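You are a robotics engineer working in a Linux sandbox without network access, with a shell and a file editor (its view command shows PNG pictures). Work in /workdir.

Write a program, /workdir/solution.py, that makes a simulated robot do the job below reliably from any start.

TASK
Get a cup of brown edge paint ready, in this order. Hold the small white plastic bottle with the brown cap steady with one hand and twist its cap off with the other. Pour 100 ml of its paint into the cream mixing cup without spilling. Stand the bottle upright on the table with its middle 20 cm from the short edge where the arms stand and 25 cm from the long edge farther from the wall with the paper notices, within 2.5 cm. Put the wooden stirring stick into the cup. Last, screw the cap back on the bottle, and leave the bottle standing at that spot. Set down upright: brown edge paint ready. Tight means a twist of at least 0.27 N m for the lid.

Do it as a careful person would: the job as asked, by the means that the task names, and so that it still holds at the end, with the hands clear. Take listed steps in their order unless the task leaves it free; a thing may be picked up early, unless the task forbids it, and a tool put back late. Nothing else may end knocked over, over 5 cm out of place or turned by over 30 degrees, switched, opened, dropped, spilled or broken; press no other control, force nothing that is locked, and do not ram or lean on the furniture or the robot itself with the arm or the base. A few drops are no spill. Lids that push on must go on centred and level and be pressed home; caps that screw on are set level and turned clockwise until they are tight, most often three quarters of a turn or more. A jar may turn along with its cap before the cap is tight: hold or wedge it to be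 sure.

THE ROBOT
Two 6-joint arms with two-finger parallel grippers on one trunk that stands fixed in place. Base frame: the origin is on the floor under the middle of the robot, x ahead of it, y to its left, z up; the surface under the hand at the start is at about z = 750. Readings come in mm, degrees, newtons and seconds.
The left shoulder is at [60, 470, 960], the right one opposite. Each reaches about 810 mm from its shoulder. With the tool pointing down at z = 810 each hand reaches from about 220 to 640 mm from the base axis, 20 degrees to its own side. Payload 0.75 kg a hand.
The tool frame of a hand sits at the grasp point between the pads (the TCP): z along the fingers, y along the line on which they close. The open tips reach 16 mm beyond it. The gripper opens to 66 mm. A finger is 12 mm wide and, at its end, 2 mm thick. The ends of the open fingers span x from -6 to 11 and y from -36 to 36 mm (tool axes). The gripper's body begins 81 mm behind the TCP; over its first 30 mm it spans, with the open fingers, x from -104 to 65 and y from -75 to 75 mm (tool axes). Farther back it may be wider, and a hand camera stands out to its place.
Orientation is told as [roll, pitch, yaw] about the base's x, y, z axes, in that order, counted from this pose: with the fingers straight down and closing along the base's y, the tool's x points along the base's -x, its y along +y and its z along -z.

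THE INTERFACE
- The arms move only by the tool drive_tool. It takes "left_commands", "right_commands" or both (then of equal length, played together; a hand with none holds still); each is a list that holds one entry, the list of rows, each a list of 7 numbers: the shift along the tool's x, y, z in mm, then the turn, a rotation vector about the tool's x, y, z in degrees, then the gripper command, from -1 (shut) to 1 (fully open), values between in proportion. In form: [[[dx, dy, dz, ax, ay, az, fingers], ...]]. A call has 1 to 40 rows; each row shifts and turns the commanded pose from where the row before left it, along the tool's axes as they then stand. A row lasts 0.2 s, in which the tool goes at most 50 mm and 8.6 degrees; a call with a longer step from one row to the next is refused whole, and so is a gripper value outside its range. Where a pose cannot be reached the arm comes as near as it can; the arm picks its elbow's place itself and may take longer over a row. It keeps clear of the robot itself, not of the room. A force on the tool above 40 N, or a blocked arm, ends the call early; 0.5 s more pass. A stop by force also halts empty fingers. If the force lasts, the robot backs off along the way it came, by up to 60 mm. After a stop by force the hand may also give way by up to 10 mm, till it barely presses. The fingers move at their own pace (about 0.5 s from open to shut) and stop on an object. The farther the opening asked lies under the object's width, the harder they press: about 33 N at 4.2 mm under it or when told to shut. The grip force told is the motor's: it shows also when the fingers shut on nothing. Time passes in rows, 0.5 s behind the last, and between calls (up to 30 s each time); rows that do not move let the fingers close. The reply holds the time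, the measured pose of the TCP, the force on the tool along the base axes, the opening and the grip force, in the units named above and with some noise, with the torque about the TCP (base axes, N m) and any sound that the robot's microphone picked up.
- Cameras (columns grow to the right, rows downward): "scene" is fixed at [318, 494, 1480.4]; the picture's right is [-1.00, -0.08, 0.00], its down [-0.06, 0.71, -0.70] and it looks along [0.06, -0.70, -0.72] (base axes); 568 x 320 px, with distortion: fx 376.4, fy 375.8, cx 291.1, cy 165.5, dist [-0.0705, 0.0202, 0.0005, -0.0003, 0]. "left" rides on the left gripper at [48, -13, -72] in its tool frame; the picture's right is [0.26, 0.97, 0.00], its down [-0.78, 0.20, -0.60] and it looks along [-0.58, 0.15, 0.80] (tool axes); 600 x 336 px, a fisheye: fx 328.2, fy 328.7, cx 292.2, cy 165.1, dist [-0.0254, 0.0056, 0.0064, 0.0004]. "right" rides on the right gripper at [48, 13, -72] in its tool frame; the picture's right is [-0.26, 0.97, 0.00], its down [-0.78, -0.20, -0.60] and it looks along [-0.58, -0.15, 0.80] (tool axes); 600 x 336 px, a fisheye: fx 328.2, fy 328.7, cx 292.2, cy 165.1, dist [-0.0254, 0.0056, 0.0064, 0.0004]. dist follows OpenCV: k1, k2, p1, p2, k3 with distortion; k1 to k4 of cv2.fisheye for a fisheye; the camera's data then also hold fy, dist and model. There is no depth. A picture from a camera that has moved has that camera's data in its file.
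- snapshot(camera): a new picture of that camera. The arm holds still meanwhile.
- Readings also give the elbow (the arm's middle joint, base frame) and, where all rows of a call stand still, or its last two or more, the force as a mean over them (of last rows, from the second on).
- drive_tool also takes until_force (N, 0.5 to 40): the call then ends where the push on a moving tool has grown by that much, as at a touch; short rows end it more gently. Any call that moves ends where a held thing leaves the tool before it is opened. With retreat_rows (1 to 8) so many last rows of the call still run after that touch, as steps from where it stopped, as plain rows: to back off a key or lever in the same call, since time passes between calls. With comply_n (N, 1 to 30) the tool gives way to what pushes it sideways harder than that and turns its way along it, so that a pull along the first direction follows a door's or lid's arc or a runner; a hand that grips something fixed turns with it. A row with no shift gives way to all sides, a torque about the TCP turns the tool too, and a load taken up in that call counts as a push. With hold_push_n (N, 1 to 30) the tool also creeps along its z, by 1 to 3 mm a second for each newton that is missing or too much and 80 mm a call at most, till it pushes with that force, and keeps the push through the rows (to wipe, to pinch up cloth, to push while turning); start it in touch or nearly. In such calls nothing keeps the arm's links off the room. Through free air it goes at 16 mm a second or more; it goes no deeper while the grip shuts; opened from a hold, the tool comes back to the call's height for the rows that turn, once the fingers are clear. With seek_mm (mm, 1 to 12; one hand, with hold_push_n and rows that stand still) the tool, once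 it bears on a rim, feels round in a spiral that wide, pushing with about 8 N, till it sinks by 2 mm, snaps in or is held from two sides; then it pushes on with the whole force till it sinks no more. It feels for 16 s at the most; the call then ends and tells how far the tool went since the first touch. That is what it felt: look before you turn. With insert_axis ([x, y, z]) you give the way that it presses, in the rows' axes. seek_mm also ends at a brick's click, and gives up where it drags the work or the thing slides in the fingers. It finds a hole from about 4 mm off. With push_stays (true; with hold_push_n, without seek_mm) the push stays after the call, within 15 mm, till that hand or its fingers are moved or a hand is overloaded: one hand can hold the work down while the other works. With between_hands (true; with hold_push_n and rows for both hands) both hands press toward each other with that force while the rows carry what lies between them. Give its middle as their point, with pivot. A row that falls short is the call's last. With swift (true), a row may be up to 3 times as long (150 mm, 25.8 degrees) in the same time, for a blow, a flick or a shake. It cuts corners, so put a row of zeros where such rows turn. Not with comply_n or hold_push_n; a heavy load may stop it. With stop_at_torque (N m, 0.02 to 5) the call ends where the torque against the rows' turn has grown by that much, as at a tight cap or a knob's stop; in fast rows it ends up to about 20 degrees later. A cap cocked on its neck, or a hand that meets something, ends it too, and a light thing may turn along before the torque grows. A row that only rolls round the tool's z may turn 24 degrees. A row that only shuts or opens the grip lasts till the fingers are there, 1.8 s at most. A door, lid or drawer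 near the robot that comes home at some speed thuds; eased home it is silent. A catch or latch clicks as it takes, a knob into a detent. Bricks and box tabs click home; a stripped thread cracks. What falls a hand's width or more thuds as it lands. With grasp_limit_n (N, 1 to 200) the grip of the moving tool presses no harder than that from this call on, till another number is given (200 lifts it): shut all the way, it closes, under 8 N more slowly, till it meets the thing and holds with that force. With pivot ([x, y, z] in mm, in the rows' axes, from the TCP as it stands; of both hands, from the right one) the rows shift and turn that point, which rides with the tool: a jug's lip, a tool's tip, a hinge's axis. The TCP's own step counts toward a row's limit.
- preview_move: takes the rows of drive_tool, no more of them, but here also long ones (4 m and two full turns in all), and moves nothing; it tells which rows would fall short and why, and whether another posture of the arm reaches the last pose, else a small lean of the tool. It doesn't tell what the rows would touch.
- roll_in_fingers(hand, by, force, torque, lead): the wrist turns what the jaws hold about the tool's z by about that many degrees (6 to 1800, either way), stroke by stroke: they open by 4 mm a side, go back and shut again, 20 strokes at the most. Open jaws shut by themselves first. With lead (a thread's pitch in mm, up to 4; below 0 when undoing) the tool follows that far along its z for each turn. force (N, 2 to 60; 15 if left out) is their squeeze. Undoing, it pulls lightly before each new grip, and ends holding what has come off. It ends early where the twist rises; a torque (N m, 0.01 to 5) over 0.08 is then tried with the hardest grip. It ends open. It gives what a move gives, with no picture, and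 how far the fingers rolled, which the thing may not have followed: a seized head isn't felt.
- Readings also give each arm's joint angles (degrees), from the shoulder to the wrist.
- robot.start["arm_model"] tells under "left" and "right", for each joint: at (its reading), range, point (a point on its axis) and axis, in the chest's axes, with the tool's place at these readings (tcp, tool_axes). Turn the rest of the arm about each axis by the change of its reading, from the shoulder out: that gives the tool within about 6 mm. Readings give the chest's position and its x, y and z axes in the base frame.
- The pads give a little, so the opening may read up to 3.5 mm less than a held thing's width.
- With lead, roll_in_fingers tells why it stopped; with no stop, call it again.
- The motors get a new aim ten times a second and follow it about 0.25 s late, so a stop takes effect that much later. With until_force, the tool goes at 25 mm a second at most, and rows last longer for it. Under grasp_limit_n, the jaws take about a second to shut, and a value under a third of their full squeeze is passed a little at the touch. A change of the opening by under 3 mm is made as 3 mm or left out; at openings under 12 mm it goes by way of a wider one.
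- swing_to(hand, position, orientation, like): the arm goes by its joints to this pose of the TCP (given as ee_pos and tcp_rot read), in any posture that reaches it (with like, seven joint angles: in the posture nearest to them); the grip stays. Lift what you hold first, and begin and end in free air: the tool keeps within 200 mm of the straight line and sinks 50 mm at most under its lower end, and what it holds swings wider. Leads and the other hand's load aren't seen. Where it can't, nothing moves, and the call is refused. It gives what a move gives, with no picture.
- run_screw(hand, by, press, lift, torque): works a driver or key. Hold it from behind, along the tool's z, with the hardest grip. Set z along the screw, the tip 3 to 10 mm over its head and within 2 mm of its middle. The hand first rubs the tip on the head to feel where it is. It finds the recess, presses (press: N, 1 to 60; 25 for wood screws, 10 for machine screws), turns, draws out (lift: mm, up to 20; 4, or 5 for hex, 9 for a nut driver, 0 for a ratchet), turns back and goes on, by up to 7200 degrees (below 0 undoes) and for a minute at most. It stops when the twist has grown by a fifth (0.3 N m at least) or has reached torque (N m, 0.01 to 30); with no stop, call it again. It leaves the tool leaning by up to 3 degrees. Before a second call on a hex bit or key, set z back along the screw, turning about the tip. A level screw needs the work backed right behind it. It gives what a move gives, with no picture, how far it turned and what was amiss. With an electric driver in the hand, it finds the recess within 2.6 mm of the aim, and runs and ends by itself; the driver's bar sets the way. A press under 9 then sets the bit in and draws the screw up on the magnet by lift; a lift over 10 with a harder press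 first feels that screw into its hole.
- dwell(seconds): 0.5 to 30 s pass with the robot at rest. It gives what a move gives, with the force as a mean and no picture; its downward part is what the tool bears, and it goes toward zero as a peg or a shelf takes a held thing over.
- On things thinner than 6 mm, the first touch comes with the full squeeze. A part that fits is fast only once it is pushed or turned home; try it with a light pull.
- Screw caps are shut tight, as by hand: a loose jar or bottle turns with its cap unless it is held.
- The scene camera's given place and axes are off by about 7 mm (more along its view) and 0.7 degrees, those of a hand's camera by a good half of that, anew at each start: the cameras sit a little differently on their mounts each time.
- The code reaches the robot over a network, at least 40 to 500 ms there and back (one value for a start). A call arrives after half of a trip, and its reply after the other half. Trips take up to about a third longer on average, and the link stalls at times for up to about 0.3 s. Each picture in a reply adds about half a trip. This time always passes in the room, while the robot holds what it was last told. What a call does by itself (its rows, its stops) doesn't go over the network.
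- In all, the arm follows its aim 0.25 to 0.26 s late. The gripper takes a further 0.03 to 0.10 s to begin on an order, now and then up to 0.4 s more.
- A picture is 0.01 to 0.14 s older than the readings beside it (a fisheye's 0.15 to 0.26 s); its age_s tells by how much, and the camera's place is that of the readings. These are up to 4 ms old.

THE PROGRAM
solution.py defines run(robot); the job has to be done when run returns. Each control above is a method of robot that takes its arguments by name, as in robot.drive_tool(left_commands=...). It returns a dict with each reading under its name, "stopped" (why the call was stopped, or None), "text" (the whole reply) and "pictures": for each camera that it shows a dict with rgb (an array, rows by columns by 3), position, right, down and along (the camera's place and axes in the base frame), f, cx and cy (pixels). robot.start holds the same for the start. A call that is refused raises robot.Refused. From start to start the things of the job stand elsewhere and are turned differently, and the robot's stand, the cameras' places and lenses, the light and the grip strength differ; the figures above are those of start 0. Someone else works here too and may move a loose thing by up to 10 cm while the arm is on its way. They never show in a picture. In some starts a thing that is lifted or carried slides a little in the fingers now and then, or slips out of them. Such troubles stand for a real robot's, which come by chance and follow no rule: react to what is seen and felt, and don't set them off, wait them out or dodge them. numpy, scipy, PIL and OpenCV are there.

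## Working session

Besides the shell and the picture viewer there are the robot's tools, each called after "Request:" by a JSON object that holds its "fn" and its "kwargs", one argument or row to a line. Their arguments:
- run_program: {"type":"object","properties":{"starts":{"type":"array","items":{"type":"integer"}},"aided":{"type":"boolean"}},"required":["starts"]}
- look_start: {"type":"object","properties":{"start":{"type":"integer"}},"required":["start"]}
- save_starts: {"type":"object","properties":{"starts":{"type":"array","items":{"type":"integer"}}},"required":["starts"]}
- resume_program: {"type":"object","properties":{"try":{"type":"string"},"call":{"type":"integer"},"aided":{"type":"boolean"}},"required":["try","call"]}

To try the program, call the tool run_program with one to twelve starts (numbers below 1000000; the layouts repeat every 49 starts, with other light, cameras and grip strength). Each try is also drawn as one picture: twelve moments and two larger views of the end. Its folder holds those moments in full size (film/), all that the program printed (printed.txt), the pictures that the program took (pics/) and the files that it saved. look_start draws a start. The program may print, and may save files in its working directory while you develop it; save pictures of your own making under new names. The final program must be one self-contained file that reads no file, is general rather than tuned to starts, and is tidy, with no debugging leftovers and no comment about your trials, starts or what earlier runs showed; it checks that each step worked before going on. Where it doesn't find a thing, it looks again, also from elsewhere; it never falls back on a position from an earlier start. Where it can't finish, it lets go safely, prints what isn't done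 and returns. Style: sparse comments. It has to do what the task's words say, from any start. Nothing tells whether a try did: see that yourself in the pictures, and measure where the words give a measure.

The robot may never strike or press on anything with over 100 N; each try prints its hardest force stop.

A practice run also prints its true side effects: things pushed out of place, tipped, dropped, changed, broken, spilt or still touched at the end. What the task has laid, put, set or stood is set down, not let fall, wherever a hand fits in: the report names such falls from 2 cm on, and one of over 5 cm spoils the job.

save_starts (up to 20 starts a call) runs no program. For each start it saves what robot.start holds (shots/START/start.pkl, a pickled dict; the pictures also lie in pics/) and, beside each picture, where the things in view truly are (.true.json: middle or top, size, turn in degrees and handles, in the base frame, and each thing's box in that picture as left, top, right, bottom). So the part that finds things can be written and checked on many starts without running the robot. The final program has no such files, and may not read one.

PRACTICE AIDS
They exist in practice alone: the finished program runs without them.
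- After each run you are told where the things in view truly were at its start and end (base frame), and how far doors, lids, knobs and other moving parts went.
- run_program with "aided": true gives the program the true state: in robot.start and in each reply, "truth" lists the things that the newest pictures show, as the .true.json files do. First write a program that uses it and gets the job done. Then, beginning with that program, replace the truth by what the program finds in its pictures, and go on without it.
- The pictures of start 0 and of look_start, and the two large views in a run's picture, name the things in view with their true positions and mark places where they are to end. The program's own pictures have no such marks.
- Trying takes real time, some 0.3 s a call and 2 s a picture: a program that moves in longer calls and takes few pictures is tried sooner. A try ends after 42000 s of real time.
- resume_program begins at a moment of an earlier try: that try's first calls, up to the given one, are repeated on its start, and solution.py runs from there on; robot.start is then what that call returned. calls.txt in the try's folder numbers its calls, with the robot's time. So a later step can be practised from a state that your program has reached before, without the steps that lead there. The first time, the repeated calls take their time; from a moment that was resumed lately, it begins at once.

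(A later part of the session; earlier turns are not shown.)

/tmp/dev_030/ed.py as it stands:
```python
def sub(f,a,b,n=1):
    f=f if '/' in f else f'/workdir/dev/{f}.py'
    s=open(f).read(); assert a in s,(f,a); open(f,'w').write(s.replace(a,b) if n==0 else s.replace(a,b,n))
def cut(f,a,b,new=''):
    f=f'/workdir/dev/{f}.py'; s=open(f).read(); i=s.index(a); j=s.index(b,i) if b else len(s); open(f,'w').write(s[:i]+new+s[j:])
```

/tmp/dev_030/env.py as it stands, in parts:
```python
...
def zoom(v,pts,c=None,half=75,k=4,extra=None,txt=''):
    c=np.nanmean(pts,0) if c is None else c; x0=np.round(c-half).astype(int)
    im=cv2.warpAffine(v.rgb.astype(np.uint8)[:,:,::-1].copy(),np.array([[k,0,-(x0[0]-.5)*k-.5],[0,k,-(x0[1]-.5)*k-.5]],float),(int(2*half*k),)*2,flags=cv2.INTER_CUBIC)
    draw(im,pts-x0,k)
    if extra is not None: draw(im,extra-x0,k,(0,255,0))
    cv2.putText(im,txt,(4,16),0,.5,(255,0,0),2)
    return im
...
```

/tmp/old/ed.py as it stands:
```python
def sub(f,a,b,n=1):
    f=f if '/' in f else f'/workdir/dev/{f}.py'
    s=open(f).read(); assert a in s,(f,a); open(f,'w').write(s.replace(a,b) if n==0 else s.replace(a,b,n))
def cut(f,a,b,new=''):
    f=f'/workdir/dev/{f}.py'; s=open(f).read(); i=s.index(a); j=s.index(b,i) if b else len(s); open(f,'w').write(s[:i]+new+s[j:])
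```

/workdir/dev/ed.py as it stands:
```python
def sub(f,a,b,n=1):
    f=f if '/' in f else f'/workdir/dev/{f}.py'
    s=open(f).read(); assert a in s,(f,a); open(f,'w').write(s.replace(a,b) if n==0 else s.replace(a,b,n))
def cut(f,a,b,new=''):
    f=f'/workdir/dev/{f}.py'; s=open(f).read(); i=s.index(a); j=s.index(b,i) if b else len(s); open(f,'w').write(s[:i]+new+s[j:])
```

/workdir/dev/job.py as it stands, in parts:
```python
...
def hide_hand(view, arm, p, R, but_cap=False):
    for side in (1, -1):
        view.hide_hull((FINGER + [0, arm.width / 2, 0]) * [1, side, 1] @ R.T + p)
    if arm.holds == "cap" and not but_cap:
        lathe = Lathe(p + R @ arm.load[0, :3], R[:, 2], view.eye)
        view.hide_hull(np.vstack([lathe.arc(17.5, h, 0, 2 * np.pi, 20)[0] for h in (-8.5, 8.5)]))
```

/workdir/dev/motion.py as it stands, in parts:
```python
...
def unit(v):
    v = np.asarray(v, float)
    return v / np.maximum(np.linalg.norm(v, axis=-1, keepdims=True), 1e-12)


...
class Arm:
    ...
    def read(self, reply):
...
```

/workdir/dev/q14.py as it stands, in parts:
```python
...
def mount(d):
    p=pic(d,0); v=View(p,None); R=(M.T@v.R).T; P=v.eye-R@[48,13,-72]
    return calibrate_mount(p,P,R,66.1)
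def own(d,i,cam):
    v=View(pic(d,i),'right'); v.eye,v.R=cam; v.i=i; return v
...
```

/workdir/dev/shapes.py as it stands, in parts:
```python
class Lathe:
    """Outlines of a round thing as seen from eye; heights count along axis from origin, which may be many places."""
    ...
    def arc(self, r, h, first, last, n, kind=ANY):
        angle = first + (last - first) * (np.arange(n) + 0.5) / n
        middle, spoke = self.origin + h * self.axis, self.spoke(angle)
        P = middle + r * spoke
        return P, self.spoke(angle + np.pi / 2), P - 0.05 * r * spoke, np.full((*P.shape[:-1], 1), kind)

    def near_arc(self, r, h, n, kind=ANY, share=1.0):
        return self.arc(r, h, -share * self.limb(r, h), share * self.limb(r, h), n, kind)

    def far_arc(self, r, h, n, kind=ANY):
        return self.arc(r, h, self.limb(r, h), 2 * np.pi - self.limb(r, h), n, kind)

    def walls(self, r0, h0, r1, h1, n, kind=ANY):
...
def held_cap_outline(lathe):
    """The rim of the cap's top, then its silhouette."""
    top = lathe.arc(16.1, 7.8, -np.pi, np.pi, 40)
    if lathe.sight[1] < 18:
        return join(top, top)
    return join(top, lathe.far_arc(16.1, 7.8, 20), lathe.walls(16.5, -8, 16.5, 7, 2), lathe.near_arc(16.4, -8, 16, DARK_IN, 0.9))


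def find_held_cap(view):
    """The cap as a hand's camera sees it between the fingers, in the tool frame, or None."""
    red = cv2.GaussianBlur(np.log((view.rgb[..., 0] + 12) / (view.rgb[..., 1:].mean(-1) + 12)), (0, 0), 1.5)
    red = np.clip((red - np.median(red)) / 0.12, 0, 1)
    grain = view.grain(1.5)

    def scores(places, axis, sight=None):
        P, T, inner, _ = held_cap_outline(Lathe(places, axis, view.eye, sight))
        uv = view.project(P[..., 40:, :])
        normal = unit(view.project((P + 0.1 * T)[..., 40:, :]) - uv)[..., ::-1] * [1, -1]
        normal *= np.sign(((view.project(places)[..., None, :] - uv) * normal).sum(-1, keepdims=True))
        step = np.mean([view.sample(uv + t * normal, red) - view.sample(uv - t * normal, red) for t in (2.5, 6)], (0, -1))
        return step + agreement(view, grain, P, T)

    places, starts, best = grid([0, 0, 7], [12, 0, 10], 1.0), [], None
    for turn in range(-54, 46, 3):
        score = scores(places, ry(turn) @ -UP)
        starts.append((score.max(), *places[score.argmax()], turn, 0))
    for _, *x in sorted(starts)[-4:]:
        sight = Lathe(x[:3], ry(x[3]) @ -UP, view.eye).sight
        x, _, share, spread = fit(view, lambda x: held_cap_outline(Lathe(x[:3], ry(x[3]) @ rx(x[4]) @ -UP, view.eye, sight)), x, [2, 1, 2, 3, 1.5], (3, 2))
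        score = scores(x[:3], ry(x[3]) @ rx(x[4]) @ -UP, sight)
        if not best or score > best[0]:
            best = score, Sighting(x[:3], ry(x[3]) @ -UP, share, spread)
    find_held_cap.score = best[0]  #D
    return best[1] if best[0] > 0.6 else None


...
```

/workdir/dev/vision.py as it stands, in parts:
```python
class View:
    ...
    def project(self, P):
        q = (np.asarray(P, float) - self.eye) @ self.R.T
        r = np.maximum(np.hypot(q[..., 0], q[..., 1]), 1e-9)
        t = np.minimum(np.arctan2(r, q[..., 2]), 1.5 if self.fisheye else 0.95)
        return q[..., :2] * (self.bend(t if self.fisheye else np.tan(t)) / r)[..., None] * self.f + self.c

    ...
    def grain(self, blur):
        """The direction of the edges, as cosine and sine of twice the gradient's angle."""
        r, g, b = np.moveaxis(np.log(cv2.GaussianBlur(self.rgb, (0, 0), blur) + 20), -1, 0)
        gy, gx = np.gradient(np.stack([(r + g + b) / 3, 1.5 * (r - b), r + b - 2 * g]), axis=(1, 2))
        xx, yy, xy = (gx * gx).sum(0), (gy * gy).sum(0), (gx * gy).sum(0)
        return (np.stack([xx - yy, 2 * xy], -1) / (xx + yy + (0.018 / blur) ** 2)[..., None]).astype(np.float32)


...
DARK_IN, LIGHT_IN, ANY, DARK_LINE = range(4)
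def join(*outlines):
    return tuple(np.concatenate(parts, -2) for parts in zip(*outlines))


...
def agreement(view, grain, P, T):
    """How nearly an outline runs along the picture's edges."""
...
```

```bash
cd /workdir; cat dev/q14.py; cat > dev/q25.py <<'E'
exec(open('/workdir/dev/q14.py').read().split("if __name__")[0])
import glob,os
class A: width=32; holds='cap'
exec('def hide_hand'+open('/workdir/dev/job.py').read().split('def hide_hand')[1])
ims=[]
for d in sorted(glob.glob('/workdir/runs/035_*')+glob.glob('/workdir/runs/038_*')+glob.glob('/workdir/runs/046_*')):
    if not os.path.isdir(d): continue
    cam=mount(d)
    ns=sorted(int(os.path.basename(p).split('_')[0]) for p in glob.glob(d+'/pics/*_right.png'))
    ls=sorted(int(os.path.basename(p).split('_')[0]) for p in glob.glob(d+'/pics/*_left.png'))
    # pairs of consecutive right snapshots = cap_in_hand followed by sight_bottle
    pairs=[a for a,b in zip(ns,ns[1:]) if b==a+1 and a>200 and a-1 not in ns and a+2 not in ns]
    out=[]
    for i in pairs:
        v=own(d,i,cam); hide_hand(v,A,np.zeros(3),np.eye(3),True)
        f=find_held_cap(v)
        out.append((i,f and (f.place.round(1).tolist(),round(math.degrees(math.asin(-f.axis[0])),1)),round(find_held_cap.score,2)))
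    print(os.path.basename(d),out,flush=True)
E
timeout 550 python dev/q25.py
```

```text
PARTS=['motion','body','vision','shapes']; exec(open('/workdir/dev/env.py').read())
import json
def pic(d,i):
    f=glob.glob(f'{d}/pics/{int(i):03d}_right.png')[-1]; p=json.load(open(f[:-3]+'json')); p['rgb']=cv2.imread(f)[:,:,::-1]; return p
M=np.array([[-0.26,0.97,0],[-0.78,-0.20,-0.60],[-0.58,-0.15,0.80]]); u,_,vt=np.linalg.svd(M); M=u@vt
def mount(d):
    p=pic(d,0); v=View(p,None); R=(M.T@v.R).T; P=v.eye-R@[48,13,-72]
    return calibrate_mount(p,P,R,66.1)
def own(d,i,cam):
    v=View(pic(d,i),'right'); v.eye,v.R=cam; v.i=i; return v
if __name__=='__main__':
  d=rundir(sys.argv[1]); cam=mount(d); ims=[]
  for i in sys.argv[2:]:
    v=own(d,i,cam)
    def outline(x):
        lathe=Lathe(x[:3],ry(x[3])@rx(x[4])@-UP,v.eye)
        return join(cap_outline(lathe),lathe.near_arc(16.4,-8,26,DARK_IN,0.8),lathe.near_arc(16.1,7.8,20,ANY,0.8))
    fits=[fit(v,outline,[a,0,b,t,0],[6,2,6,10,2],(8,5,3,2)) for a in(0,-4,-8) for b in (3,7,11) for t in(-10,0,10)]
    f=max(fits,key=lambda f:f.share); print(i,f.x,round(f.share,2),np.sqrt(np.diag(f.spread)))
    ims.append(zoom(v,v.project(outline(f.x)[0]),half=75,k=3,txt=str(i)))
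  mos(ims,4)
035_start19600 [(294, ([0.4, 0.0, 6.2], -0.1), np.float64(1.39))]
035_start19601 [(293, ([-7.5, -0.0, 8.6], 3.0), np.float64(1.5)), (310, ([-8.0, 0.1, 7.8], -1.2), np.float64(1.47)), (331, ([-8.1, 0.2, 7.8], -1.3), np.float64(1.49)), (358, ([-8.2, 0.3, 7.6], 0.7), np.float64(1.48)), (380, ([-8.2, 0.2, 7.9], -0.4), np.float64(1.48)), (417, ([-8.7, 0.2, 7.9], -0.4), np.float64(1.5)), (443, ([-9.0, 0.1, 8.1], -0.0), np.float64(1.48)), (471, ([-9.3, 0.1, 8.3], 0.4), np.float64(1.47)), (502, ([-9.6, 0.0, 8.6], 0.3), np.float64(1.52)), (531, ([-9.8, 0.1, 8.6], -0.1), np.float64(1.48)), (560, ([-10.1, 0.0, 8.5], -0.2), np.float64(1.51))]
035_start19602 [(290, ([-0.8, 0.3, 5.8], -2.7), np.float64(1.4))]
035_start19603 [(269, ([1.4, 0.1, 9.9], -2.8), np.float64(1.44))]
035_start19607 [(259, ([-2.7, -0.1, 9.5], 3.6), np.float64(1.55))]
035_start19613 [(259, ([1.6, -0.2, 5.9], 0.1), np.float64(1.46))]
035_start19617 [(288, ([-1.4, 0.0, 8.8], -0.5), np.float64(1.45))]
035_start19619 [(308, ([0.2, -0.1, 9.0], 1.0), np.float64(1.36))]
035_start19623 [(287, ([1.5, -0.2, 5.6], -3.6), np.float64(1.43))]
035_start19624 [(337, ([0.8, 0.2, 6.8], -0.3), np.float64(1.41))]
038_start19630 [(284, ([0.9, 0.3, 5.4], -3.3), np.float64(1.48))]
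038_start19631 [(285, ([-0.4, -0.1, 5.1], -0.8), np.float64(1.48))]
038_start19632 []
038_start19634 [(291, ([0.3, 0.7, 3.5], -41.4), np.float64(1.39))]
038_start19635 [(288, ([0.9, 0.2, 6.3], -0.2), np.float64(1.54))]
038_start19637 [(211, ([-0.7, 0.2, 6.6], 1.9), np.float64(1.51)), (306, ([-1.6, 0.2, 6.8], 2.5), np.float64(1.39))]
038_start19639 [(343, ([-1.3, 0.1, 8.9], 1.0), np.float64(1.47))]
038_start19641 [(296, ([1.9, 0.3, 8.4], -2.5), np.float64(1.35))]
038_start19643 [(283, ([-0.1, 0.2, 9.0], 2.3), np.float64(1.48))]
038_start19645 [(278, ([-1.7, 0.2, 8.9], 4.7), np.float64(1.53))]
046_start24504 [(281, ([-1.1, -0.1, 5.7], -2.8), np.float64(1.43))]
046_start24508 [(295, ([0.3, 0.2, 5.2], 1.0), np.float64(1.47))]
046_start24512 [(330, ([1.1, 0.1, 5.6], -2.6), np.float64(1.38)), (356, ([0.9, 0.1, 8.9], -2.4), np.float64(1.41))]
046_start24518 [(320, ([-4.8, -0.1, 6.3], 3.4), np.float64(1.58))]
046_start24520 [(317, ([0.4, 0.1, 8.6], 1.6), np.float64(1.42))]
046_start24528 [(413, ([-0.2, 0.3, 5.5], -0.5), np.float64(1.45))]
046_start24532 [(283, ([0.6, 0.0, 5.8], -0.4), np.float64(1.47))]
046_start24536 []
046_start24544 [(296, ([-0.6, 0.2, 8.0], -2.2), np.float64(1.46))]
046_start24546 [(285, ([-2.9, 0.4, 6.1], -5.9), np.float64(1.5))]
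046_start24547 [(300, ([0.4, 0.0, 5.5], 5.3), np.float64(1.41))]
046_start24548 [(276, ([-4.1, -0.2, 7.5], 8.1), np.float64(1.57)), (298, ([-2.6, -0.0, 3.3], -42.5), np.float64(1.55)), (321, ([-1.0, 0.2, 2.4], -41.9), np.float64(1.42))]
```

```bash
cd /workdir; cat > dev/q26.py <<'E'
exec(open('/workdir/dev/q14.py').read().split("if __name__")[0])
import glob,os
class A: width=32; holds='cap'
exec('def hide_hand'+open('/workdir/dev/job.py').read().split('def hide_hand')[1])
ims=[]
for a in sys.argv[1:]:
    r,i=a.split(':'); d=glob.glob('/workdir/runs/*'+r)[-1]; cam=mount(d)
    v=own(d,i,cam); hide_hand(v,A,np.zeros(3),np.eye(3),True)
    f=find_held_cap(v)
    print(a,f and (f.place,round(math.degrees(math.asin(-f.axis[0])),1),round(f.share,2)),round(find_held_cap.score,2))
    P=np.zeros((1,3))
    if f:
        l=Lathe(f.place,f.axis,v.eye); P=np.vstack([l.arc(16.1,7.8,-np.pi,np.pi,26)[0],l.arc(16.4,-8,-1,1,12)[0]])
    v.rgb=np.clip(v.rgb*1.8,0,255)
    ims.append(zoom(v,v.project(P),c=v.project(np.array([0,0,4.])),half=85,k=2.6,txt=a))
mos(ims,4)
E
python dev/q26.py 19634:291 24546:285 24547:300 19645:278 19623:287 19607:259 19635:288 24518:320
```

```text
19634:291 (array([0.29, 0.7 , 3.5 ]), -41.4, np.float64(0.61)) 1.39
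24546:285 (array([-2.94,  0.35,  6.1 ]), -5.9, np.float64(0.81)) 1.5
24547:300 (array([0.4 , 0.03, 5.48]), 5.3, np.float64(0.66)) 1.41
19645:278 (array([-1.68,  0.17,  8.94]), 4.7, np.float64(0.82)) 1.53
19623:287 (array([ 1.51, -0.19,  5.61]), -3.6, np.float64(0.64)) 1.43
19607:259 (array([-2.67, -0.13,  9.49]), 3.6, np.float64(0.84)) 1.55
19635:288 (array([0.93, 0.25, 6.27]), -0.2, np.float64(0.8)) 1.54
24518:320 (array([-4.75, -0.11,  6.31]), 3.4, np.float64(0.84)) 1.58
```

View /workdir/view/a.png

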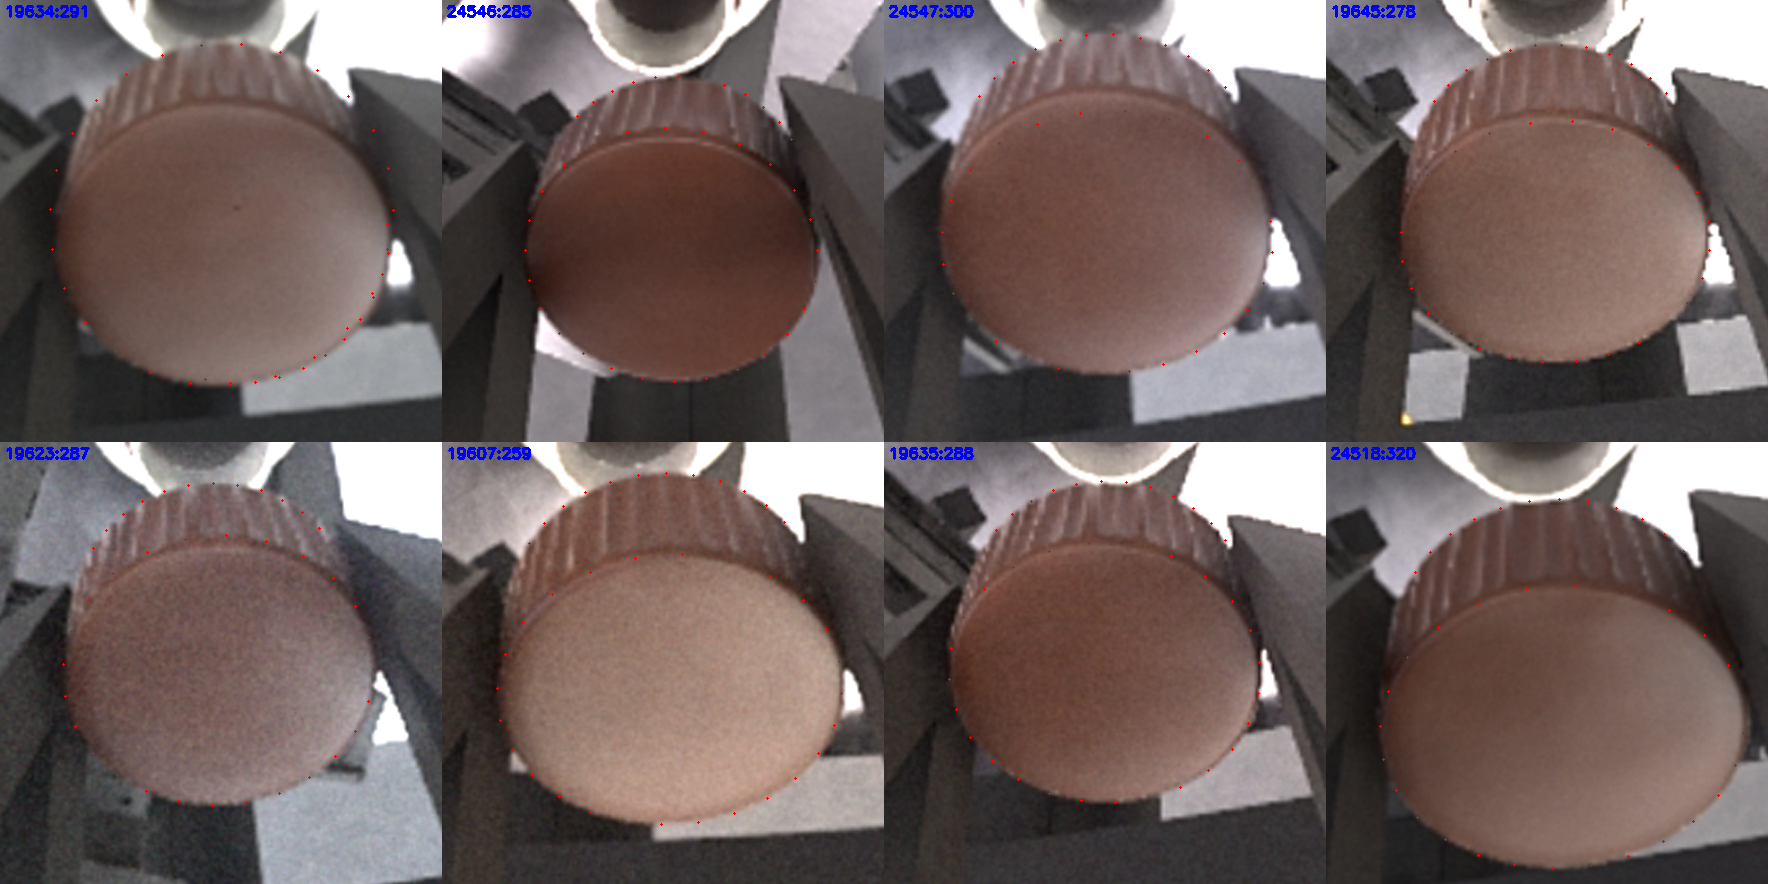

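```bash
cd /workdir; cat dev/vision.py | sed -n 1,163p; sed -n 1,75p dev/shapes.py
```

```text
class View:
    """A picture with its camera model and the distance of whatever hides part of it."""

    def __init__(self, picture, camera):
        self.camera, self.rgb = camera, picture["rgb"].astype(np.float32)
        self.grey = np.log(self.rgb.mean(-1) + 20)
        self.warmth = cv2.GaussianBlur(np.log((self.rgb[..., 0] + 15) / (self.rgb[..., 2] + 15)), (0, 0), 0.7)
        self.size = np.array(self.rgb.shape[1::-1])
        u, _, vt = np.linalg.svd([picture["right"], picture["down"], picture["along"]])
        self.eye, self.R = np.array(picture["position"], float), u @ vt
        self.f, self.c = np.array([picture["f"], picture["fy"]]), np.array([picture["cx"], picture["cy"]])
        self.dist, self.fisheye = np.array(picture["dist"], float), picture["model"] == "fisheye"
        self.depth = np.full(self.rgb.shape[:2], 1e4, np.float32)

    def bend(self, t):
        k, s = self.dist, t * t
        if self.fisheye:
            return t * (1 + s * (k[0] + s * (k[1] + s * (k[2] + s * k[3]))))
        return t * (1 + s * (k[0] + s * (k[1] + s * k[4])))

    def project(self, P):
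        q = (np.asarray(P, float) - self.eye) @ self.R.T
        r = np.maximum(np.hypot(q[..., 0], q[..., 1]), 1e-9)
        t = np.minimum(np.arctan2(r, q[..., 2]), 1.5 if self.fisheye else 0.95)
        return q[..., :2] * (self.bend(t if self.fisheye else np.tan(t)) / r)[..., None] * self.f + self.c

    def sample(self, uv, image=None, how=cv2.INTER_LINEAR):
        image = self.rgb if image is None else image
        flat = np.asarray(uv, np.float32).reshape(-1, 2)
        places = np.resize(flat, (len(flat) // 1000 + 1, 1000, 2))
        out = cv2.remap(image, places, None, how, borderMode=cv2.BORDER_REPLICATE)
        return out.reshape(-1, *image.shape[2:])[:len(flat)].reshape(*np.shape(uv)[:-1], *image.shape[2:])

    def sees(self, P, uv=None):
        uv = self.project(P) if uv is None else uv
        free = self.sample(uv, self.depth, cv2.INTER_NEAREST) > np.linalg.norm(P - self.eye, axis=-1)
        return free & ((uv > 2) & (uv < self.size - 3)).all(-1)

    def hide_hull(self, P, distance=0.0):
        cover = np.zeros(self.depth.shape, np.uint8)
        cv2.fillConvexPoly(cover, cv2.convexHull(np.round(self.project(P)).astype(np.int32)), 1)
        self.depth[(cover > 0) & (self.depth > distance)] = distance

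    def hide_balls(self, balls):
        turn = np.linspace(0, 2 * np.pi, 12, endpoint=False)[:, None]
        for ball in balls:
            ray = ball[:3] - self.eye
            if ray @ self.R[2] > ball[3]:
                a, b = across(unit(ray))
                self.hide_hull(ball[:3] + ball[3] * (np.cos(turn) * a + np.sin(turn) * b), np.linalg.norm(ray))

    def colour(self, P):
        """The median colour at those points that are in sight."""
        seen = self.sees(P)
        return np.median(self.sample(self.project(P))[seen], 0) + 8 if seen.any() else np.full(3, np.nan)

    def grain(self, blur):
        """The direction of the edges, as cosine and sine of twice the gradient's angle."""
        r, g, b = np.moveaxis(np.log(cv2.GaussianBlur(self.rgb, (0, 0), blur) + 20), -1, 0)
        gy, gx = np.gradient(np.stack([(r + g + b) / 3, 1.5 * (r - b), r + b - 2 * g]), axis=(1, 2))
        xx, yy, xy = (gx * gx).sum(0), (gy * gy).sum(0), (gx * gy).sum(0)
        return (np.stack([xx - yy, 2 * xy], -1) / (xx + yy + (0.018 / blur) ** 2)[..., None]).astype(np.float32)


def across(axis):
    a = unit(np.cross(axis, [1.0, 0, 0] if abs(axis[0]) < 0.8 else [0, 1.0, 0]))
    return a, np.cross(axis, a)


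def lean(axis, x):
    a, b = across(axis)
    return unit(axis + math.radians(x[0]) * a + math.radians(x[1]) * b)


def grid(centre, half, step):
    axes = [np.arange(-(h // s), h // s + 1) * s for h, s in zip(half, np.broadcast_to(step, 3))]
    return np.asarray(centre, float) + np.stack(np.meshgrid(*axes), -1).reshape(-1, 3)


# An outline is (points, tangents, points just inside, kinds); a kind tells what the edge looks like.
DARK_IN, LIGHT_IN, ANY, DARK_LINE = range(4)


def join(*outlines):
    return tuple(np.concatenate(parts, -2) for parts in zip(*outlines))


def segment(a, b, inward, n, kind):
    P = np.linspace(a, b, n)
    return P, np.tile(unit(P[-1] - P[0]), (n, 1)), P + inward, np.full((n, 1), kind)


def contrast(profile, kinds):
    """How well each step of the colour profiles across an outline looks like its kind of edge."""
    profile = profile + 20
    grey = profile.mean(-1)
    level = grey.mean(1, keepdims=True)
    rise = (grey[:, 5:-1] - grey[:, 1:-5]) / level
    tint = profile / grey[..., None]
    tint = np.linalg.norm(tint[:, 5:-1] - tint[:, 1:-5], axis=-1)
    line = (grey[:, 3:-3] - (grey[:, 6:] + grey[:, :-6]) / 2) / level
    return 100 * np.choose(kinds, [rise, -rise, np.hypot(rise, 2.5 * tint), -line])


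Fit = collections.namedtuple("Fit", "x met share spread")


def fit(view, outline, x, sigma, reaches, centre=None, floor=3.0):
    """Fit outline(x) to the picture's edges. Gives x, the points that met an edge, their share and the covariance of x."""
    x = np.array(x, float)
    centre, sigma = x.copy() if centre is None else np.array(centre, float), np.asarray(sigma, float)
    for reach in reaches:
        P, T, inner, kinds = outline(x)
        uv = view.project(P)
        normal = unit(view.project(P + 0.1 * T) - uv)[:, ::-1] * [1, -1]
        normal *= np.where(((uv - view.project(inner)) * normal).sum(1) < 0, -1, 1)[:, None]
        steps = np.arange(-reach - 3, reach + 3.1, 0.5)
        strength = contrast(view.sample(uv[:, None] + normal[:, None] * steps[:, None]), kinds)
        steps = steps[3:-3]
        k = 3 + np.argmax((strength * np.exp(-0.5 * (steps / reach) ** 2))[:, 3:-3], 1)
        i = np.arange(len(k))
        for _ in range(2):
            k = k + (strength[i, k + 1] > strength[i, k]) - (strength[i, k - 1] > strength[i, k]).astype(int)
        a, b, c = strength[i, k - 1], strength[i, k], strength[i, k + 1]
        found = steps[k] + 0.25 * np.clip((c - a) / np.maximum(2 * b - a - c, 1e-6), -1, 1)
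        seen = view.sees(P, uv) & view.sees(P, uv + normal * found[:, None])
        valid = seen & (b > floor)
        J = np.stack([((view.project(outline(x + 0.02 * e)[0]) - uv) * normal).sum(1) / 0.02 for e in np.eye(len(x))], 1)
        step = np.zeros(len(x))
        for spread in np.geomspace(max(reach / 2, 0.7), max(reach / 6, 0.6), 6):
            w = 4 * valid * np.clip(b / (3 * floor), 0, 1) / (1 + ((found - J @ step) / spread) ** 2) ** 2
            step = np.linalg.solve(J.T * w @ J + np.diag(sigma**-2.0), J.T * w @ found + (centre - x) / sigma**2)
        x += step
    met = valid & (np.abs(found - J @ step) < 1.0)
    return Fit(x, met, met.sum() / (0.7 * seen.sum() + 0.3 * len(seen)), np.linalg.inv(J.T * (w / 9) @ J + np.diag(0.01 / sigma**2)))


def agreement(view, grain, P, T):
    """How nearly an outline runs along the picture's edges."""
    uv = view.project(P)
    u, v = np.moveaxis(unit(view.project(P + 0.3 * T) - uv), -1, 0)
    edges, seen = view.sample(uv, grain), view.sees(P, uv)
    agree = edges[..., 0] * (v * v - u * u) - edges[..., 1] * 2 * u * v
    return (agree * seen).sum(-1) / (0.5 * seen.sum(-1) + 0.5 * seen.shape[-1])


def search(view, outline, places, step, count):
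    """The few places, well apart, at which the outline agrees best with the picture."""
    uv = view.project(places)
    places = places[((uv > -60) & (uv < view.size + 60)).all(1)]
    if not len(places):
        return []
    pixels = step * view.f[0] / np.median(np.linalg.norm(places - view.eye, axis=1))
    grain, scores = view.grain(max(0.8, pixels / 2.5)), []
    for i in range(0, len(places), 2000):
        scores.append(agreement(view, grain, *outline(places[i:i + 2000])[:2]))
    scores, best = np.concatenate(scores), []
    while len(best) < count and scores.max() > 0.1:
        best.append(places[scores.argmax()])
        scores[np.linalg.norm(places - best[-1], axis=1) < 3.1 * step] = 0
    return best


class Lathe:
    """Outlines of a round thing as seen from eye; heights count along axis from origin, which may be many places."""

    def __init__(self, origin, axis, eye, sight=None):
        self.origin, self.axis = np.asarray(origin, float)[..., None, :], np.asarray(axis, float)
        self.high = (eye - self.origin) @ self.axis
        flat = eye - self.origin - self.high[..., None] * self.axis
        self.off = np.maximum(np.linalg.norm(flat, axis=-1), 1e-6)
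        self.near = flat / self.off[..., None]
        self.side = np.cross(self.axis, self.near)
        self.sight = sight or (np.median(self.high), np.median(self.off))

    def spoke(self, angle):
        return np.cos(angle)[..., None] * self.near + np.sin(angle)[..., None] * self.side

    def limb(self, r, h, flare=0.0):
        return np.arccos(np.clip((r + flare * (self.high - h)) / self.off, -0.995, 0.995))

    def arc(self, r, h, first, last, n, kind=ANY):
        angle = first + (last - first) * (np.arange(n) + 0.5) / n
        middle, spoke = self.origin + h * self.axis, self.spoke(angle)
        P = middle + r * spoke
        return P, self.spoke(angle + np.pi / 2), P - 0.05 * r * spoke, np.full((*P.shape[:-1], 1), kind)

    def near_arc(self, r, h, n, kind=ANY, share=1.0):
        return self.arc(r, h, -share * self.limb(r, h), share * self.limb(r, h), n, kind)

    def far_arc(self, r, h, n, kind=ANY):
        return self.arc(r, h, self.limb(r, h), 2 * np.pi - self.limb(r, h), n, kind)

    def walls(self, r0, h0, r1, h1, n, kind=ANY):
        flare = (r1 - r0) / (h1 - h0)
        spoke = self.spoke(self.limb(r0, h0, flare) * np.repeat([1, -1], n))
        t = np.tile((np.arange(n) + 0.5) / n, 2)[:, None]
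        middle = self.origin + (h0 + t * (h1 - h0)) * self.axis
        P = middle + (r0 + t * (r1 - r0)) * spoke
        return P, self.axis + flare * spoke, middle, np.full((*P.shape[:-1], 1), kind)


# The bottle's heights count from its mouth, the cup's from its rim, the cap's from its middle.
TABLE, BOTTLE, CUP = 750.0, 148.0, 90.0
PLATFORM = np.array([[-200.0, -620, 767], [172, 620, 833]])
CAP_SEAT, CUP_FLOOR = -5.0, 2.5


def cap_outline(lathe, h=0.0):
    if lathe.sight[0] < h + 8:
        return join(lathe.walls(16.5, h - 7, 16.5, h + 5, 6), lathe.near_arc(16.0, h + 8, 14))
    return join(lathe.far_arc(16.1, h + 7.8, 26), lathe.walls(16.5, h - 8, 16.5, h + 6, 4))


def ring_outline(lathe, fine):
    if not fine:
        return lathe.near_arc(15.8, -17.6, 16, DARK_LINE, 0.9)
    up = 1 if lathe.sight[0] > -17.6 else -1
    return join(lathe.near_arc(16.4, -17.6 - 0.6 * up, 24, DARK_IN), lathe.near_arc(14.0, -17.6 + 0.9 * up, 24, LIGHT_IN, 0.9))


def body_outline(lathe):
    parts = [lathe.walls(28, -146, 28, -47, 12), lathe.walls(27.4, -42, 15.4, -22, 5)]
    if lathe.sight[0] > 30 + lathe.sight[1]:
        parts[1] = lathe.arc(27.6, -44, lathe.limb(28, -44), lathe.limb(28, -44) + 0.7, 5)
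        parts.append(lathe.arc(27.6, -44, -lathe.limb(28, -44), -lathe.limb(28, -44) - 0.7, 5))
    if lathe.sight[0] > -100:
        parts.append(lathe.near_arc(27.5, -148, 8))
    return join(*parts)


def bottle_outline(lathe, capped):
    high, off = lathe.sight
    close = math.hypot(high, off) < 170
    if capped:
        edge = lathe.near_arc(16.4, -18.2, 14, DARK_IN, 0.9)
```

```bash
cd /workdir; python - <<'E'
import sys; sys.path.insert(0,'dev')
from ed import *
sub('shapes','''        P, T, inner, _ = held_cap_outline(Lathe(places, axis, view.eye, sight))
''','''        lathe = Lathe(places, axis, view.eye, sight)
        P, T = held_cap_outline(lathe)[:2]
        # The ribs of the wall end where the smooth top begins.
        wall, top = [np.concatenate([lathe.arc(16.4, h, -0.8, 0.8, 24)[0] for h in heights], -2) for heights in ((3, 6), (9.5, 12))]
        ribs = agreement(view, fine, wall, axis) - agreement(view, fine, top, axis)
''')
sub('shapes','''        return step + agreement(view, grain, P, T)
''','''        return step + agreement(view, grain, P, T) + ribs
''')
sub('shapes','''    grain = view.grain(1.5)

    def scores(places, axis, sight=None):''','''    grain, fine = view.grain(1.5), view.grain(0.8)

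    def scores(places, axis, sight=None):''')
E
time python dev/q26.py 19634:291 24546:285 24547:300 19645:278 19623:287 19607:259 24548:298 24548:321 24548:276 19630:284 19603:269 24512:330
```

```text
19634:291 (array([-0.17,  0.12,  5.58]), -2.6, np.float64(0.77)) 1.72
24546:285 (array([-2.93,  0.37,  6.11]), -6.1, np.float64(0.81)) 1.99
24547:300 (array([0.63, 0.23, 6.14]), -3.3, np.float64(0.76)) 1.86
19645:278 (array([-1.63,  0.29,  9.4 ]), 0.8, np.float64(0.75)) 2.0
19623:287 (array([ 1.51, -0.19,  5.61]), -3.6, np.float64(0.64)) 1.98
19607:259 (array([-2.65,  0.12,  9.72]), 1.6, np.float64(0.79)) 2.01
24548:298 (array([-2.64,  0.07,  3.31]), -42.7, np.float64(0.52)) 1.54
24548:321 (array([-1.01,  0.19,  2.43]), -41.9, np.float64(0.64)) 1.47
24548:276 (array([-4.49,  0.  ,  7.74]), 3.8, np.float64(0.46)) 1.88
19630:284 (array([0.87, 0.29, 5.44]), -3.3, np.float64(0.81)) 1.81
19603:269 (array([1.42, 0.1 , 9.95]), -2.8, np.float64(0.8)) 1.82
24512:330 (array([1.08, 0.09, 5.59]), -2.6, np.float64(0.78)) 1.76
real	0m12.641s
user	0m12.612s
sys	0m0.288s
```

View /workdir/view/a.png

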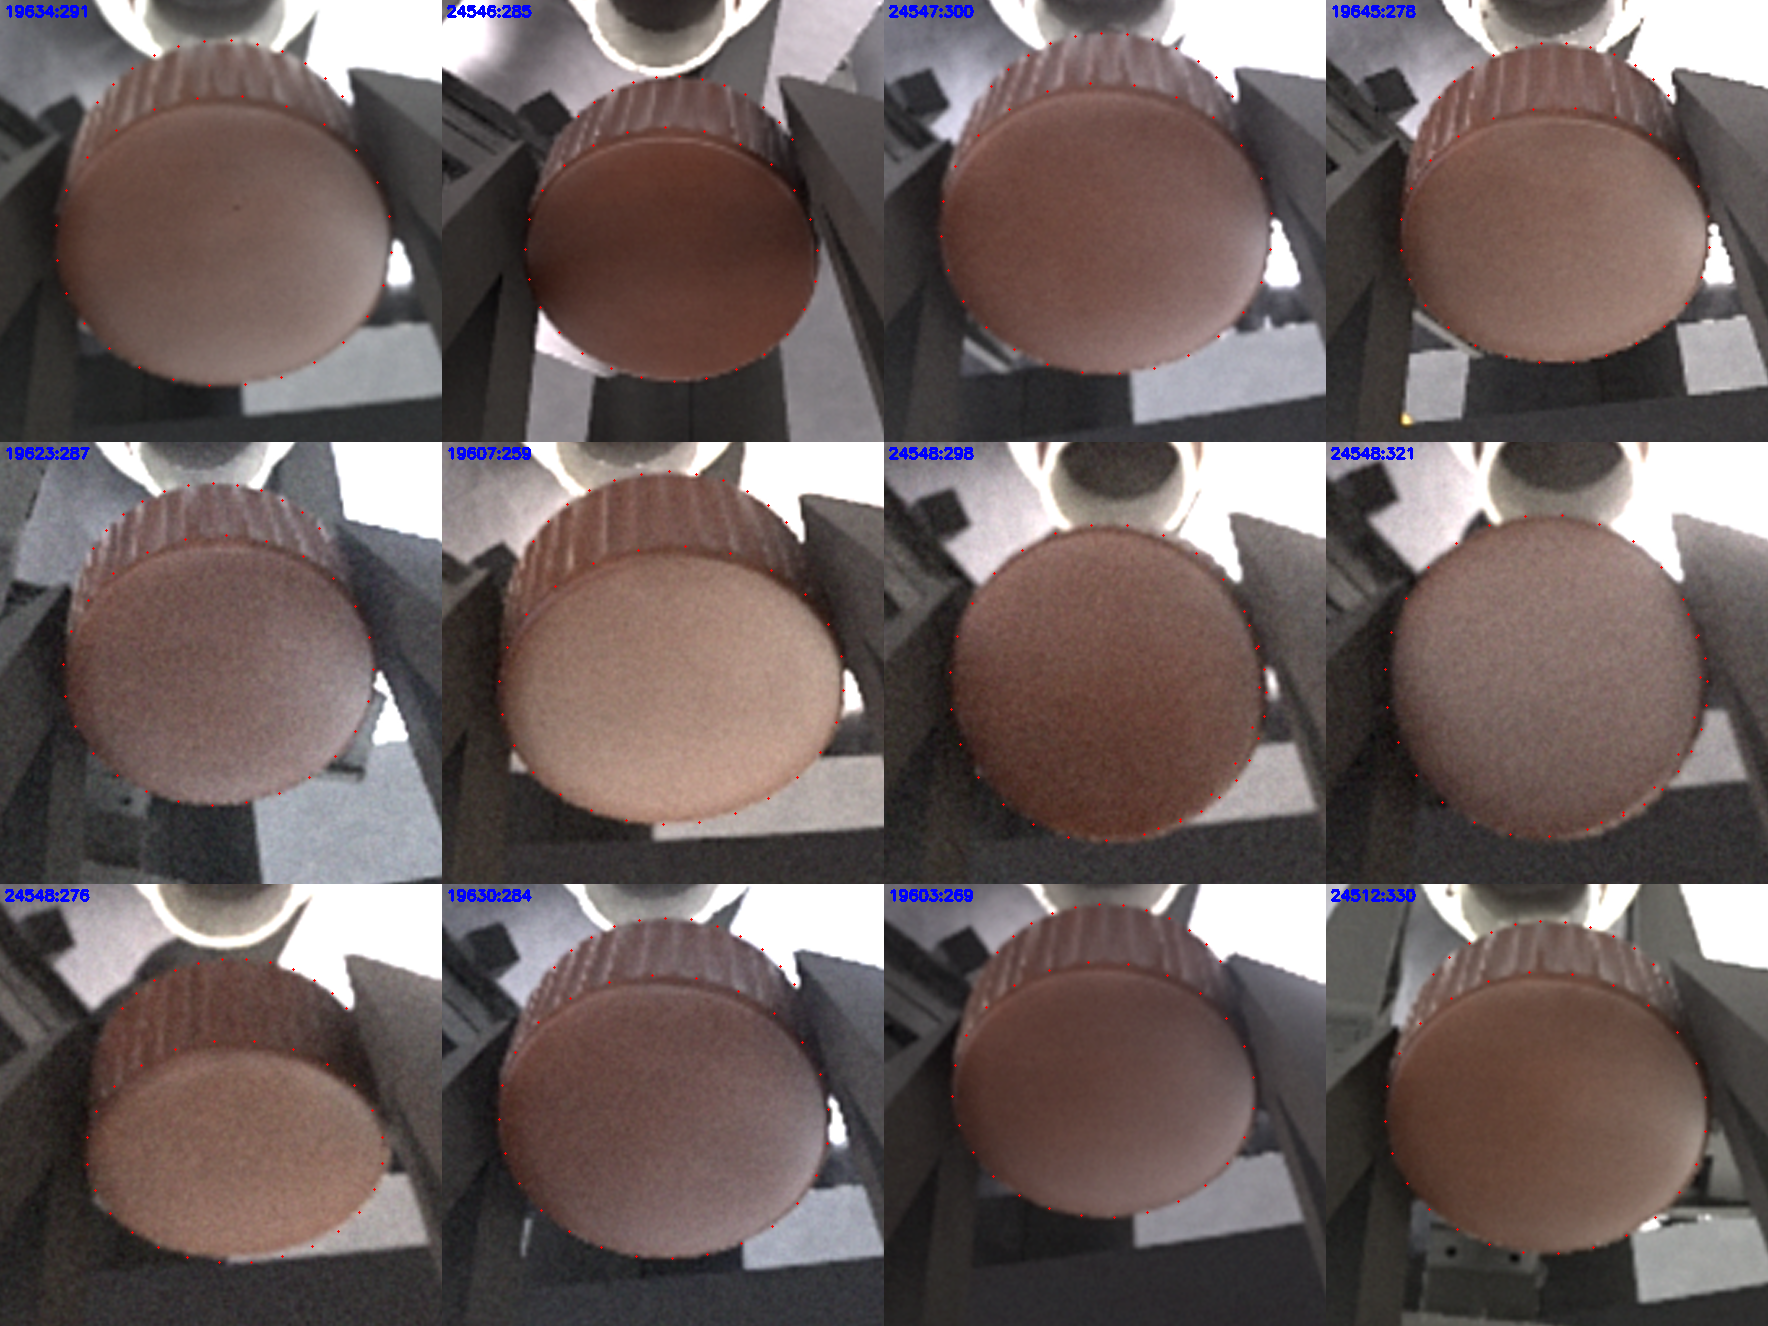

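```bash
cd /workdir; python - <<'E'
import sys; sys.path.insert(0,'dev')
from ed import *
sub('shapes','''    """The rim of the cap's top, then its silhouette."""
    top = lathe.arc(16.1, 7.8, -np.pi, np.pi, 40)
    if lathe.sight[1] < 18:
        return join(top, top)
    return join(top, lathe.far_arc(16.1, 7.8, 20), lathe.walls(16.5, -8, 16.5, 7, 2), lathe.near_arc(16.4, -8, 16, DARK_IN, 0.9))
''','''    """Twenty points of the line between the cap's top and wall, then its silhouette."""
    if lathe.sight[1] < 18:
        return lathe.arc(16.1, 7.8, -np.pi, 3 * np.pi, 40)
    return join(lathe.near_arc(16.1, 7.8, 20, DARK_LINE, 0.8), lathe.far_arc(16.1, 7.8, 30), lathe.walls(16.5, -8, 16.5, 7, 2),
                lathe.near_arc(16.4, -8, 20, DARK_IN, 0.9))
''')
sub('shapes','''        uv = view.project(P[..., 40:, :])
        normal = unit(view.project((P + 0.1 * T)[..., 40:, :]) - uv)''','''        uv = view.project(P[..., 20:, :])
        normal = unit(view.project((P + 0.1 * T)[..., 20:, :]) - uv)''')
E
sed -i 's/round(find_held_cap.score,2)))/round(float(find_held_cap.score),2)))/' dev/q25.py; timeout 550 python dev/q25.py | cut -c1-250
```

```text
035_start19600 [(294, ([0.4, -0.0, 6.4], -1.9), 1.79)]
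035_start19601 [(293, ([-7.6, -0.0, 8.9], 1.6), 1.82), (310, ([-8.3, 0.1, 8.2], -2.4), 1.87), (331, ([-8.2, 0.2, 8.0], -2.4), 1.87), (358, ([-8.2, 0.2, 7.9], -2.6), 1.96), (380, ([-8.4, 0.1, 8.2], -1.5), 1.81), (417, ([-8.9, 0.1, 8.3], -1.4), 1.71), 
035_start19602 [(290, ([-0.9, 0.3, 5.9], -1.5), 1.5)]
035_start19603 [(269, ([1.3, 0.1, 9.9], -1.8), 1.73)]
035_start19607 [(259, ([-2.7, -0.1, 9.7], 2.0), 1.85)]
035_start19613 [(259, ([1.8, -0.1, 6.0], -4.2), 1.79)]
035_start19617 [(288, ([-1.4, -0.0, 9.0], -1.8), 1.84)]
035_start19619 [(308, ([0.2, 0.0, 9.2], -1.0), 1.52)]
035_start19623 [(287, ([1.4, -0.2, 5.6], -2.4), 1.81)]
035_start19624 [(337, ([0.7, 0.2, 7.1], -2.1), 1.91)]
038_start19630 [(284, ([0.8, 0.2, 5.5], -2.5), 1.91)]
038_start19631 [(285, ([-0.3, 0.0, 5.1], -2.1), 1.91)]
038_start19632 []
038_start19634 [(291, ([-0.5, 0.1, 5.8], -1.9), 1.73)]
038_start19635 [(288, ([0.8, 0.3, 6.5], -1.9), 1.96)]
038_start19637 [(211, ([-0.5, 0.2, 6.7], -1.7), 1.87), (306, ([-1.5, 0.1, 7.1], -1.2), 1.78)]
038_start19639 [(343, ([-1.3, 0.1, 9.0], -0.5), 1.8)]
038_start19641 [(296, ([1.8, 0.3, 8.4], -1.5), 1.7)]
038_start19643 [(283, ([-0.2, -0.1, 9.8], -0.9), 1.87)]
038_start19645 [(278, ([-1.8, 0.1, 9.4], 1.6), 1.91)]
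046_start24504 [(281, ([-1.1, -0.1, 5.6], -1.4), 1.76)]
046_start24508 [(295, ([0.5, 0.1, 5.1], -1.8), 1.87)]
046_start24512 [(330, ([0.9, 0.0, 5.7], -1.7), 1.68), (356, ([0.7, 0.0, 9.0], -1.5), 1.66)]
046_start24518 [(320, ([-4.7, 0.0, 6.3], 2.6), 2.05)]
046_start24520 [(317, ([0.3, 0.2, 8.8], -0.5), 1.76)]
046_start24528 [(413, ([-0.1, 0.4, 5.5], -2.0), 1.88)]
046_start24532 [(283, ([0.6, 0.1, 6.0], -1.6), 1.93)]
046_start24536 []
046_start24544 [(296, ([-0.7, 0.2, 7.9], -1.2), 1.85)]
046_start24546 [(285, ([-3.0, 0.3, 6.0], -4.7), 1.96)]
046_start24547 [(300, ([0.6, 0.2, 6.1], -2.0), 1.79)]
046_start24548 [(276, ([-4.4, -0.1, 7.9], 6.6), 1.98), (298, ([-2.9, 0.1, 3.8], -44.0), 1.59), (321, ([-0.9, 0.5, 2.2], -39.3), 1.51)]
```

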